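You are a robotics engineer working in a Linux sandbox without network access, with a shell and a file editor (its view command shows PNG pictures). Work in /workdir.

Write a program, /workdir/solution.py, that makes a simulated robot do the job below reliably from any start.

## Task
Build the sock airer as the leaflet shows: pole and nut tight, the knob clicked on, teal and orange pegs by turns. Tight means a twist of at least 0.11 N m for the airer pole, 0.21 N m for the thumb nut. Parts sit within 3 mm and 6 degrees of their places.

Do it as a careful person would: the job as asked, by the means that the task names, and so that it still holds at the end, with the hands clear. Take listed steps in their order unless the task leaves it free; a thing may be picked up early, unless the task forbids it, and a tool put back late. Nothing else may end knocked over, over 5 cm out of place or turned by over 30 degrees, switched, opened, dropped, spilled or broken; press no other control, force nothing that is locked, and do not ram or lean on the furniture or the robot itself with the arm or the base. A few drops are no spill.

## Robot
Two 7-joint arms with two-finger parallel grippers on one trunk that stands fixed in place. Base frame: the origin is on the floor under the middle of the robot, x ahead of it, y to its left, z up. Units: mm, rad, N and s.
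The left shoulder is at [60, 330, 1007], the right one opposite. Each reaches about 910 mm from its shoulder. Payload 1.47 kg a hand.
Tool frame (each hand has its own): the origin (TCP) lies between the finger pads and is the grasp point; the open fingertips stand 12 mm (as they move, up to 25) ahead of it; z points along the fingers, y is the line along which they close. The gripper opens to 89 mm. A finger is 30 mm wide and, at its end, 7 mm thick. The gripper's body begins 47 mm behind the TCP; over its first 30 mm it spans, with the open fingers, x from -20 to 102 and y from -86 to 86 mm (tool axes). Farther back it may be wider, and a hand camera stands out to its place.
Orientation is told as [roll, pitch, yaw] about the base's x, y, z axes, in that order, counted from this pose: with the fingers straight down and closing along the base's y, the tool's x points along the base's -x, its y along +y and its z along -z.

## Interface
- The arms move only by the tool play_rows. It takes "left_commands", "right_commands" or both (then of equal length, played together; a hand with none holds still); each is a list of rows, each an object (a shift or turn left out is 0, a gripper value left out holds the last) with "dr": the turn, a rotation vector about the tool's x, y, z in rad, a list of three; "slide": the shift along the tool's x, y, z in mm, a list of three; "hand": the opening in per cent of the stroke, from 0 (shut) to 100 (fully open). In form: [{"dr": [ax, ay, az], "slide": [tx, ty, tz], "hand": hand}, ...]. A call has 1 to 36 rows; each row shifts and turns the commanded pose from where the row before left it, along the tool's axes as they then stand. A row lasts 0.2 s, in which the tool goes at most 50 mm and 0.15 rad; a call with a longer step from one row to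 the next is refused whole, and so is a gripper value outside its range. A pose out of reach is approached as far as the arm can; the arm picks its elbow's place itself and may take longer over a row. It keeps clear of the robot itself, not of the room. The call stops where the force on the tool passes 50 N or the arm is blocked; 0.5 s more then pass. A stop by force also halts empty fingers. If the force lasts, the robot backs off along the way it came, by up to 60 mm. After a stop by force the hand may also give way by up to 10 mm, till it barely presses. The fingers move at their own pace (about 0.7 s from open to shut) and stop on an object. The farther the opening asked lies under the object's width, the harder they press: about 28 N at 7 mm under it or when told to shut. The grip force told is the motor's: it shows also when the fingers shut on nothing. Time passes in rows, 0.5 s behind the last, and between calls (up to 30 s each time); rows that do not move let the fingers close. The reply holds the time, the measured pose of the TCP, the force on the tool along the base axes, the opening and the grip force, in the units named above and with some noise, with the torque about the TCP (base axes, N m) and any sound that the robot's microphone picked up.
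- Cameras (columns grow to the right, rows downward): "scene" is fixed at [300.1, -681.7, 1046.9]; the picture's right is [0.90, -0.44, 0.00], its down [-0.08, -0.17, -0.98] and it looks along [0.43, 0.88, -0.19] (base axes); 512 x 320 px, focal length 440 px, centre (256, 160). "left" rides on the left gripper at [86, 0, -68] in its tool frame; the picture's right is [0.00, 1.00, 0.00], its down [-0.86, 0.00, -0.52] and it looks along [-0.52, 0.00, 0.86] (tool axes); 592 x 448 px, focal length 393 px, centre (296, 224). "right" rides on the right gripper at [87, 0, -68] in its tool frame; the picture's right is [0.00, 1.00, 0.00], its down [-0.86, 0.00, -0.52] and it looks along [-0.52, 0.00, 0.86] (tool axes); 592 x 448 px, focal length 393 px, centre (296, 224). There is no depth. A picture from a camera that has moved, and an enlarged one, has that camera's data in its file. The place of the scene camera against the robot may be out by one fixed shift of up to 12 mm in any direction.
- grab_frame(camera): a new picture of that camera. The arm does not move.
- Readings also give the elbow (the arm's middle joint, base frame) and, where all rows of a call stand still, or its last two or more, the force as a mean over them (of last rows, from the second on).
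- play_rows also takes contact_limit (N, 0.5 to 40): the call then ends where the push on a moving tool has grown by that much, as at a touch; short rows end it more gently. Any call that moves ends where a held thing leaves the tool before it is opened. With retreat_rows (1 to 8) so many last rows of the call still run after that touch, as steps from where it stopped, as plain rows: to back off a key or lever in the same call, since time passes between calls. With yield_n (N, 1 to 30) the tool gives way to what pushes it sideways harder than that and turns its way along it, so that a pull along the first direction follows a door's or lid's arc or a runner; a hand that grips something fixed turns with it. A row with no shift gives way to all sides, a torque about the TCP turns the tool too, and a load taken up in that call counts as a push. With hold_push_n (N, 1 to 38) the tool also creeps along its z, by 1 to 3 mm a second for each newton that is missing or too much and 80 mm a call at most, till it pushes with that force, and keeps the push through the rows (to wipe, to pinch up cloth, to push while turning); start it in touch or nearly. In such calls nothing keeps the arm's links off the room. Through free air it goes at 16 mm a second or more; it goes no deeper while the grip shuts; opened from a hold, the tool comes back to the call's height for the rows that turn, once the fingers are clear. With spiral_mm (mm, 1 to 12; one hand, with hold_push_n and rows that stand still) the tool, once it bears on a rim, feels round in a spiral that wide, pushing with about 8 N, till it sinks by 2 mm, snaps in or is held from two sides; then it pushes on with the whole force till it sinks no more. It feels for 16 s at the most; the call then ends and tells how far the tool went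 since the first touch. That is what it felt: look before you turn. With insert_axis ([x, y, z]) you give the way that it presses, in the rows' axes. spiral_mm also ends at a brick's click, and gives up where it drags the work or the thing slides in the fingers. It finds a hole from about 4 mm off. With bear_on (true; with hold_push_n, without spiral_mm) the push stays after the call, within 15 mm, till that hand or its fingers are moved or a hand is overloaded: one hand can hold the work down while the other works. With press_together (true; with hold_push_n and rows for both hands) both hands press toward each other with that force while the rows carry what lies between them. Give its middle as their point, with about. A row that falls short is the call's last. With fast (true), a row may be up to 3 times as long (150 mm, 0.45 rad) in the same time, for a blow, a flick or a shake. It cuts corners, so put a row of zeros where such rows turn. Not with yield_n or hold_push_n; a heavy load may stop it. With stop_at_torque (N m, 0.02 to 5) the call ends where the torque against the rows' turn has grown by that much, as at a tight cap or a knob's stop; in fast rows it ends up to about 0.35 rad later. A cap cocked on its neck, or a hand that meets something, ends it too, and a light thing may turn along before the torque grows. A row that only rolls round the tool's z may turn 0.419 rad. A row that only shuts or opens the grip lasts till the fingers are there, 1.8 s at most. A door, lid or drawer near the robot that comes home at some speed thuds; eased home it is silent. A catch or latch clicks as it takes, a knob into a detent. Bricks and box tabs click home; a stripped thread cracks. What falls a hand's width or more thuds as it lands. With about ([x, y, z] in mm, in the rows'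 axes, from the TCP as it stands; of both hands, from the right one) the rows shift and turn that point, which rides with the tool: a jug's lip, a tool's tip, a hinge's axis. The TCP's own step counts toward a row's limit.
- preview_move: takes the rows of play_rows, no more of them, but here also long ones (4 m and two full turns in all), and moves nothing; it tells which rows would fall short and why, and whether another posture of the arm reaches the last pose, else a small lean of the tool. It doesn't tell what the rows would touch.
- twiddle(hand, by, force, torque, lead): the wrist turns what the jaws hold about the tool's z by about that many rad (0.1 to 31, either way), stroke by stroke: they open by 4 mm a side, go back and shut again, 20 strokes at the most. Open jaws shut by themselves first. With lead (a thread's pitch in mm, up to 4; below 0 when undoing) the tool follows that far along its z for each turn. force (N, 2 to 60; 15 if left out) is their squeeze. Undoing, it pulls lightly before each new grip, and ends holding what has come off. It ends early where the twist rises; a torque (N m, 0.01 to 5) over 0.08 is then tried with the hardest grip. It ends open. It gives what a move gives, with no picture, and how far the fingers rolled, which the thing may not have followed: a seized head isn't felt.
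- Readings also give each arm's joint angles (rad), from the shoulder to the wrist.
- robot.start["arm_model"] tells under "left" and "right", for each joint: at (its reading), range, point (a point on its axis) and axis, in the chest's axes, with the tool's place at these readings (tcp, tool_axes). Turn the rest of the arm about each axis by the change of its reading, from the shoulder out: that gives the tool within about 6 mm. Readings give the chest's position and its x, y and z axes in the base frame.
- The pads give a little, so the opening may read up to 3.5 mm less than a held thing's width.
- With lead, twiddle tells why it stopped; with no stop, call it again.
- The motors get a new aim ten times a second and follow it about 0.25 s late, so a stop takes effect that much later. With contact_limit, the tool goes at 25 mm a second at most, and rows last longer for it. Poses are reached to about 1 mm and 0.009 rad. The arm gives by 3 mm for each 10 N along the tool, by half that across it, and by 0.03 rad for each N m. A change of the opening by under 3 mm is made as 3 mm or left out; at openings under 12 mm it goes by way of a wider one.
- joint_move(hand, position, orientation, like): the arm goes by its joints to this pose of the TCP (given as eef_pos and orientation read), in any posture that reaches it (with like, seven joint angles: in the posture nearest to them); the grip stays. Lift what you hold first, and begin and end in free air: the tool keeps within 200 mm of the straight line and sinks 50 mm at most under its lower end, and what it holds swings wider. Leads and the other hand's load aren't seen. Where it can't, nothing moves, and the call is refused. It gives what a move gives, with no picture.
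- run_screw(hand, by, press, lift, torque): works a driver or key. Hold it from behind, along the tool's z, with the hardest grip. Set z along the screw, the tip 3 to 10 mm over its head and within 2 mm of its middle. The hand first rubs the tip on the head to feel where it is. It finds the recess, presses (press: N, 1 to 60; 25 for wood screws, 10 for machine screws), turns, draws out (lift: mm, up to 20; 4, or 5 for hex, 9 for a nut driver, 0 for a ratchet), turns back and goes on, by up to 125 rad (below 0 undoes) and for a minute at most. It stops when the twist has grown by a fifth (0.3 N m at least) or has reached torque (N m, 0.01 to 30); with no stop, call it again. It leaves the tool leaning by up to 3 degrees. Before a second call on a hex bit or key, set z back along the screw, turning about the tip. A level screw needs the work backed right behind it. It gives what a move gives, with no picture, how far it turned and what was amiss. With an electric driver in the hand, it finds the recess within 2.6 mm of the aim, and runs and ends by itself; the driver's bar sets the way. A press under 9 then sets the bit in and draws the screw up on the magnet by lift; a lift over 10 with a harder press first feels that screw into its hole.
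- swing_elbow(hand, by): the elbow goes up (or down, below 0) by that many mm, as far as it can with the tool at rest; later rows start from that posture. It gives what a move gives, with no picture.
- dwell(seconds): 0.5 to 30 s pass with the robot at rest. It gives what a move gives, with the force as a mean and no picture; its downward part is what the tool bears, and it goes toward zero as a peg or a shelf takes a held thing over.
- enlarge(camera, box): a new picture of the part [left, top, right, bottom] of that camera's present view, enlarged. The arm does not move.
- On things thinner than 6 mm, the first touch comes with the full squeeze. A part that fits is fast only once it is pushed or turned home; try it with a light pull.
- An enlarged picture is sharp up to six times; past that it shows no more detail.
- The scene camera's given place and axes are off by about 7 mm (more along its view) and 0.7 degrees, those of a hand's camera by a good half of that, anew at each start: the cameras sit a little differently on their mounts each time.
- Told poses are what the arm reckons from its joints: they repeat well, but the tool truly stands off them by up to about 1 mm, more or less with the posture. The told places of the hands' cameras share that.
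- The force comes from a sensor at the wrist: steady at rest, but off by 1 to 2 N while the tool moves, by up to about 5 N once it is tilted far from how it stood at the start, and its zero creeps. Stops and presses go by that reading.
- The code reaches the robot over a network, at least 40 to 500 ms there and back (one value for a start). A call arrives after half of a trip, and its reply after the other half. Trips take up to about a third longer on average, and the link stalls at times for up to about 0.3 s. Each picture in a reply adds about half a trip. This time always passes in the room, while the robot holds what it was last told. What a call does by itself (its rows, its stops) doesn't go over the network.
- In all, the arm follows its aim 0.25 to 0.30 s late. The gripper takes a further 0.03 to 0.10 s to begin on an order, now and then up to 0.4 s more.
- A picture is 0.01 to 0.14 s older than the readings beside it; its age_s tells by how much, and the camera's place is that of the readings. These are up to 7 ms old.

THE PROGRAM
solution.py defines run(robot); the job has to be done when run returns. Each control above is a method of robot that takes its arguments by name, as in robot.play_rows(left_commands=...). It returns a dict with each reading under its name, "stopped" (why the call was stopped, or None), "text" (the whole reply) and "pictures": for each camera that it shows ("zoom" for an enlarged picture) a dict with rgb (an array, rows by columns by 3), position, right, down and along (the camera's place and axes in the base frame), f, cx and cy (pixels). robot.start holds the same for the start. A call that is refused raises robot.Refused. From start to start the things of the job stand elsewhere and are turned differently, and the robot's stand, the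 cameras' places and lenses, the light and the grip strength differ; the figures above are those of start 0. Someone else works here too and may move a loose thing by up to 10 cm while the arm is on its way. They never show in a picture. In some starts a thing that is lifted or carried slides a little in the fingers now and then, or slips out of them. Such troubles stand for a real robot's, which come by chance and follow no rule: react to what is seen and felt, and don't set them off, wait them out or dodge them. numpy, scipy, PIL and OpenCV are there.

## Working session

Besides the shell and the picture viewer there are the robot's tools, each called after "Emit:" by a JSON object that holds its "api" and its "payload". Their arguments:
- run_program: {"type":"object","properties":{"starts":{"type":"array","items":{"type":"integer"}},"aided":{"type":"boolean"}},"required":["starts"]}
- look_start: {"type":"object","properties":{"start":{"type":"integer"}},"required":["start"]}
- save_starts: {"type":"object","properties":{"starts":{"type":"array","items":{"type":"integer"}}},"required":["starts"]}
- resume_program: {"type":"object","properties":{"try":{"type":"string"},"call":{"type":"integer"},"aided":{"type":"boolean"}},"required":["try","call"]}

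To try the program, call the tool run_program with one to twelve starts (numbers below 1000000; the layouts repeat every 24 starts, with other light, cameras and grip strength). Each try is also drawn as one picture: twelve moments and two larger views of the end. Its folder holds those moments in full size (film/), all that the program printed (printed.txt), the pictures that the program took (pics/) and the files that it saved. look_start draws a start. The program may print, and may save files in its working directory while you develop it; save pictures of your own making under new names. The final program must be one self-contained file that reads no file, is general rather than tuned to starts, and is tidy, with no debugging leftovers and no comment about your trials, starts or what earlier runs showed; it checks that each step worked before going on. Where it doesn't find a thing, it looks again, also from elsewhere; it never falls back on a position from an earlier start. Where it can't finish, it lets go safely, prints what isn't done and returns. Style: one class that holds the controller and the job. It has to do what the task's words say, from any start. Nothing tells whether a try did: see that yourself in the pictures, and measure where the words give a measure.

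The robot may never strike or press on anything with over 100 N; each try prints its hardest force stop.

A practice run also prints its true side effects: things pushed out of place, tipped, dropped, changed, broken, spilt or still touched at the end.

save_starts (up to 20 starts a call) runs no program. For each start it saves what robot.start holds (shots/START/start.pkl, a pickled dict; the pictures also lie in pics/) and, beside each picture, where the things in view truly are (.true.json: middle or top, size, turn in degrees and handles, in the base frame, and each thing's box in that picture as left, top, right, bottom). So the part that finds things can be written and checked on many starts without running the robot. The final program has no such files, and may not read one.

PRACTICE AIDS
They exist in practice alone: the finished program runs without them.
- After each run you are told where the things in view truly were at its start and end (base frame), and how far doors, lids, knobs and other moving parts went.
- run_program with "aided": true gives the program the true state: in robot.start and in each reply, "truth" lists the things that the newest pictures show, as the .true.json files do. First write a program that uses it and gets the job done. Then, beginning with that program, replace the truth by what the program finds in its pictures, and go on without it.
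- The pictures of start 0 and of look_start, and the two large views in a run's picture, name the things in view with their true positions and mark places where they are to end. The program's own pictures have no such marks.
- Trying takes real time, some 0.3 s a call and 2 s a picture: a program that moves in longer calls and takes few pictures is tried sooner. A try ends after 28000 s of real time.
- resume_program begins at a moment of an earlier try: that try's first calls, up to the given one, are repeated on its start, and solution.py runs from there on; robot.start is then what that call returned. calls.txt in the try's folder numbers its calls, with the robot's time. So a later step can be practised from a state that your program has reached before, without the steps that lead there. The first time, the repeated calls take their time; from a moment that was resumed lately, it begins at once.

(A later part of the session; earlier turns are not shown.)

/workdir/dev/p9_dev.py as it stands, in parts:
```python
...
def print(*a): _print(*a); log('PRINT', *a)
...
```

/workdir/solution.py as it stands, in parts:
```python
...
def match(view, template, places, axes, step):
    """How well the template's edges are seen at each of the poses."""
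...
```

View /tmp/end073.png

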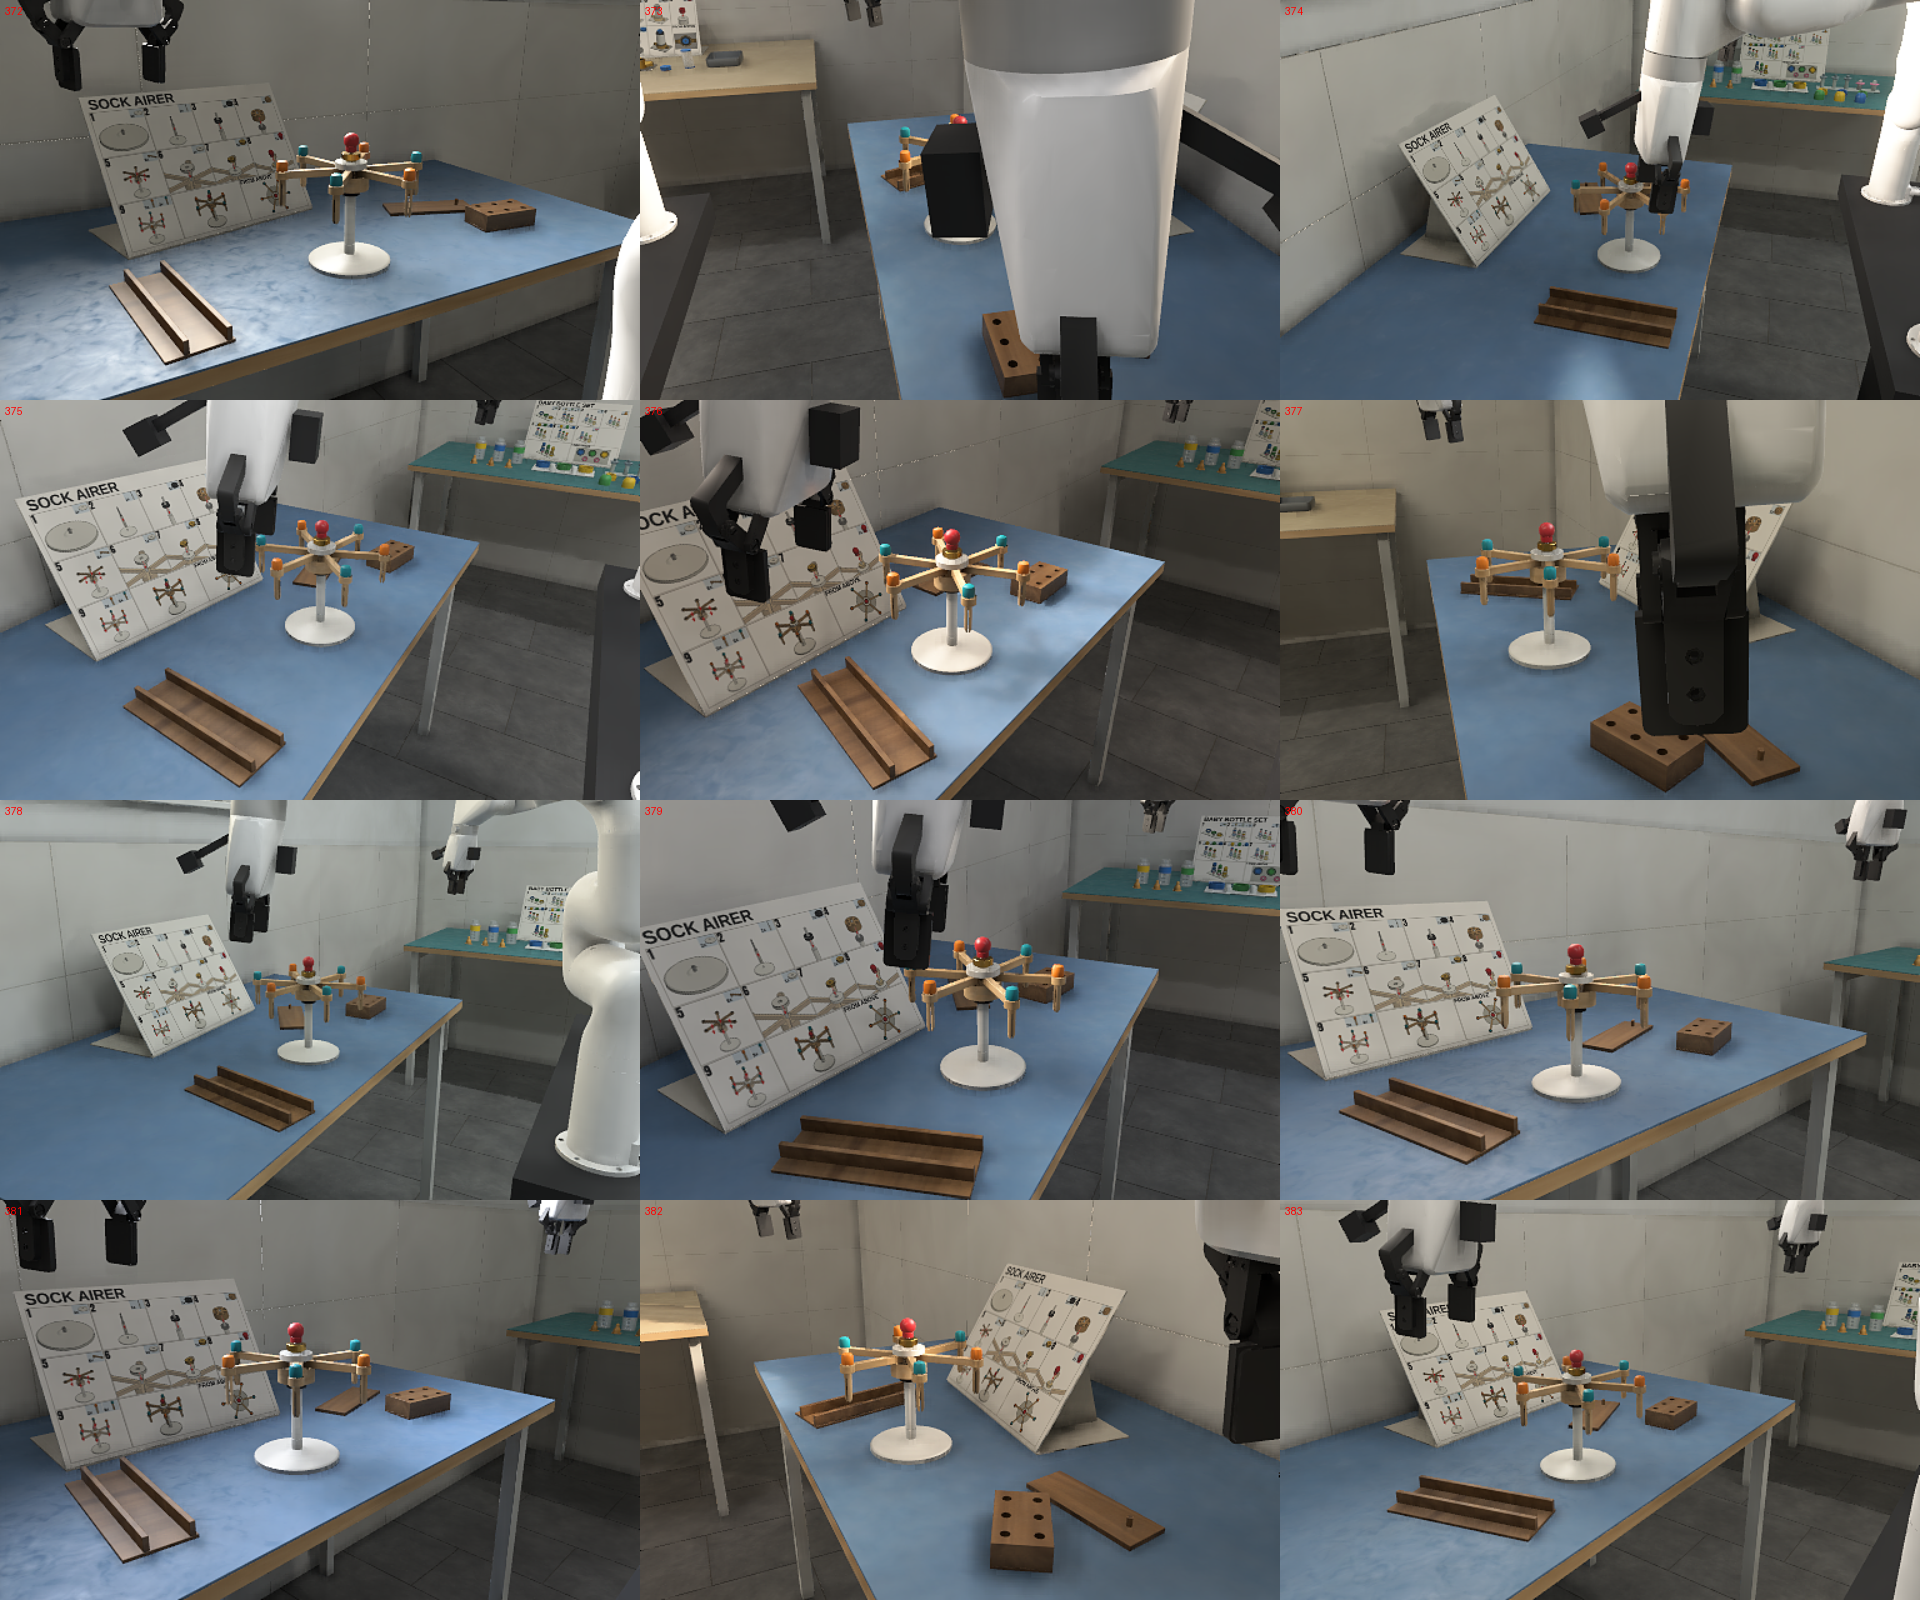

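```bash
cd /workdir && python3 - <<'E'
import glob,os,re
from PIL import Image, ImageDraw
ims=[]
for s in (373,374):
    fs=[f for f in glob.glob(f'runs/073_start{s}/pics/*.png') if 'scene' not in f]
    fs.sort(key=lambda f:int(re.match(r'\d+',os.path.basename(f)).group()))
    for f in fs[-3:]:
        print(f)
        im=Image.open(f).convert('RGB').resize((592,448)); ImageDraw.Draw(im).text((5,5),f'{s} {os.path.basename(f)}',fill=(255,0,0)); ims.append(im)
M=Image.new('RGB',(592*3,448*2))
for i,im in enumerate(ims): M.paste(im,((i%3)*592,(i//3)*448))
M.save('/tmp/end073_hand.png')
E
grep -nE "open\(|pickle|imwrite|\.save\(|truth|TODO|debug" solution.py | head; grep -n "^class \|^def \|^import \|^from " solution.py
```

```text
runs/073_start373/pics/513_zoom.png
runs/073_start373/pics/514_zoom.png
runs/073_start373/pics/523_left.png
runs/073_start374/pics/502_zoom.png
runs/073_start374/pics/503_zoom.png
runs/073_start374/pics/514_left.png
2:from collections import Counter
3:from contextlib import suppress
4:from itertools import product
5:from types import SimpleNamespace
7:import cv2
8:import numpy as np
9:from scipy.ndimage import gaussian_filter1d
10:from scipy.spatial.transform import Rotation
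29:def rot(vector):
33:def rotvec(matrix):
37:def yawed(angle):
41:def unit(vector):
46:def capped(vector, length):
50:def toward(angle):
54:def bearing(vector):
58:def wrap(angle, period=2 * np.pi):
62:def level(point, z):
66:def apart(a, b):
71:def swing(a, b):
77:def attitude(heading, lean=0.0, lean_to=None):
83:def heading_and_lean(axes):
90:def wrist_point(shoulder, position, axes):
96:def forearm_gaps(points, shoulder, position, axes):
107:def spare_reach(shoulder, position, axes):
111:def within_reach(shoulder, position, axes, spare=5.0):
118:def tip_ahead(width):
123:def gripper_boxes(width):
134:def box_cloud(boxes, step):
140:def box_gaps(points, origin, axes, boxes):
147:def lowest(origin, axes, boxes):
151:def over_table(points):
156:def peril(places):
162:def screened(eye, points, origin, axes, boxes):
170:def cheapest(options, surcharge):
194:def circle(radius, z, count, sign=0, x=0.0):
200:def segment(a, b, normal, count, sign=0):
206:def placed(outline, axes, origin=0.0):
210:def turned_outline(part, eye):
239:def hub_outline():
248:def arm_outline(eye=None):
260:def tumbled_arm_outline(eye):
275:def outline_of(kind, eye, tumbled=False):
284:def spots(radius, z, count=8, x=0.0):
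288:def turned_part(profile, bore=(), creases=(), **facts):
299:def peg_part(colour):
368:def grasp(kind, lean):
381:def make_view(picture, mount, fingers=None, gain=1.0):
391:def project(view, points):
396:def on_level(view, pixels, z):
402:def in_picture(view, pixels, margin=3.0):
407:def pixel_size(view, point):
412:def sample(image, pixels):
420:def exposure(view):
426:def colour_map(view, colour):
450:def direction_map(view, blur):
461:def match(view, template, places, axes, step):
475:def grid_around(centre, half, step):
481:def spot(view, kind, centre, half, step=2.0, least=0.45):
508:def arm_yaws(view, centre, known):
518:def peg_in(view, arm, kind, expected):
531:def find_edges(view, outline, reach):
556:def edge_errors(view, points, edges):
560:def solve(errors, spread, tolerance, start=None, rounds=4):
576:def fit(views, kind, place, axes, search, spread, frame=UPRIGHT, pivot=None, bodies=(), tumbled=False):
628:def fit_mount(sightings):
651:def turned_skin(profile, count, x=0.0):
661:def beam_skin(start, end, across, count):
669:def coats(kind):
685:def middle_of(kind):
690:def covered(view, bodies):
701:def evidence(view, colour, radius, known):
715:def seek(views, kind, seeds, known):
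749:def fit_tumbled(views, kind, starts, known):
773:def holds(kind):
786:def pinches(thing, floor):
806:def rests(kind, offset, turn, width):
825:def new_thing(kind, place, axes, state="loose"):
834:def cloud_of(thing):
838:def eye_of(arm):
842:def supports_under(things):
857:class AirerBuilder:
1993:def run(robot):
```

View /tmp/end073_hand.png

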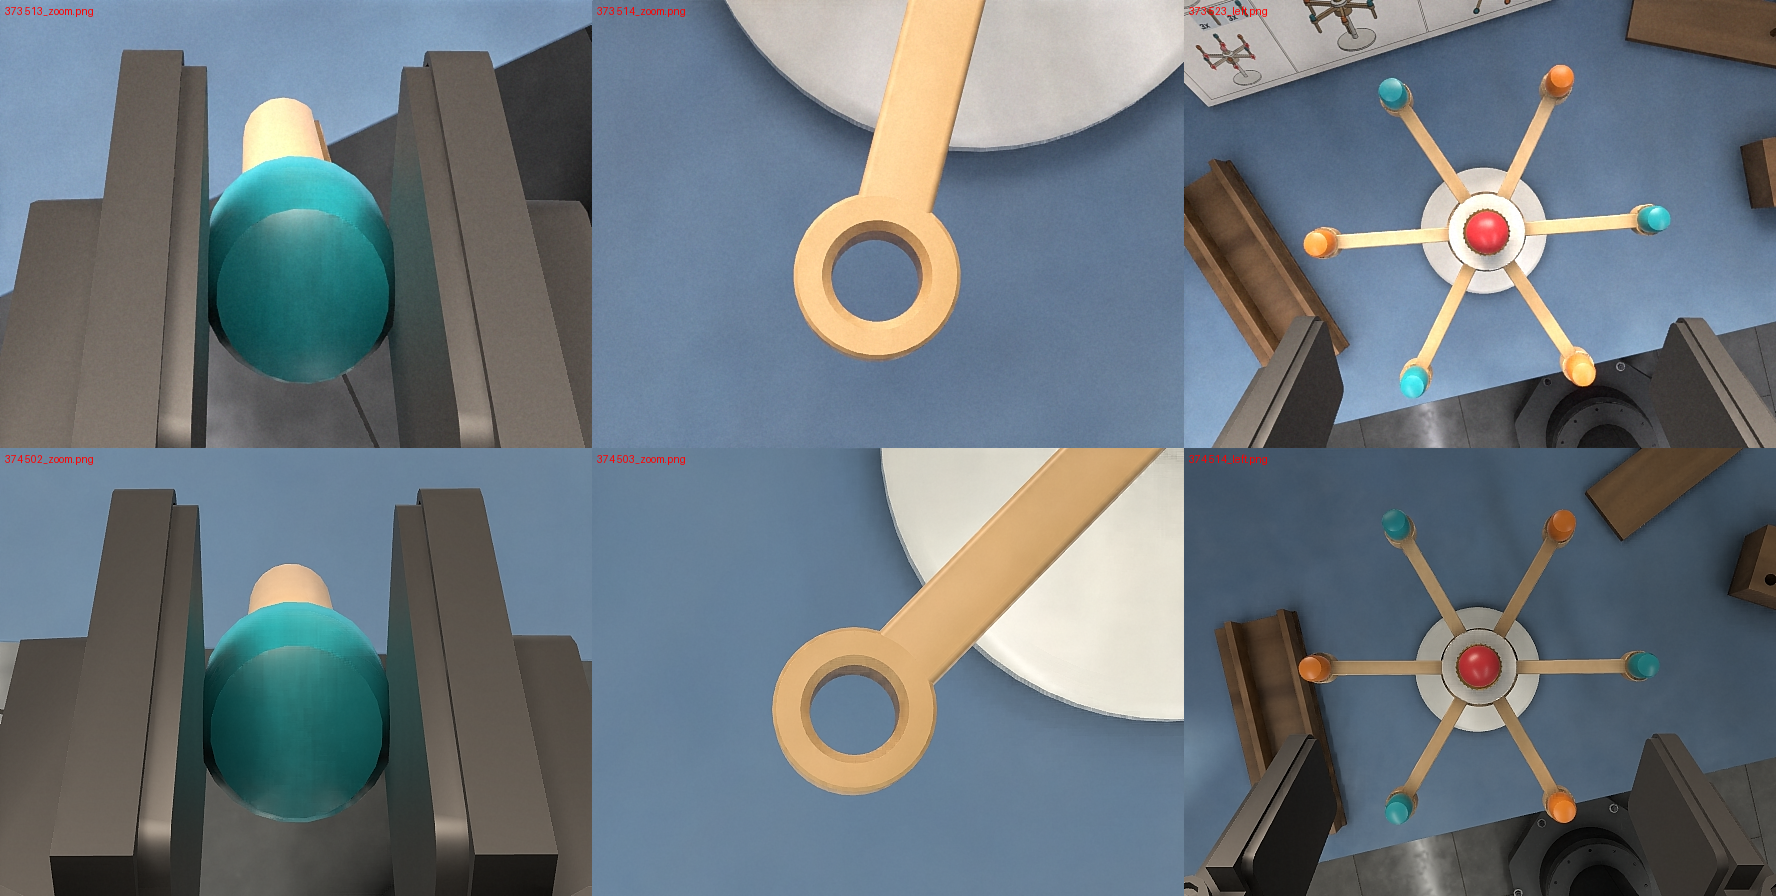

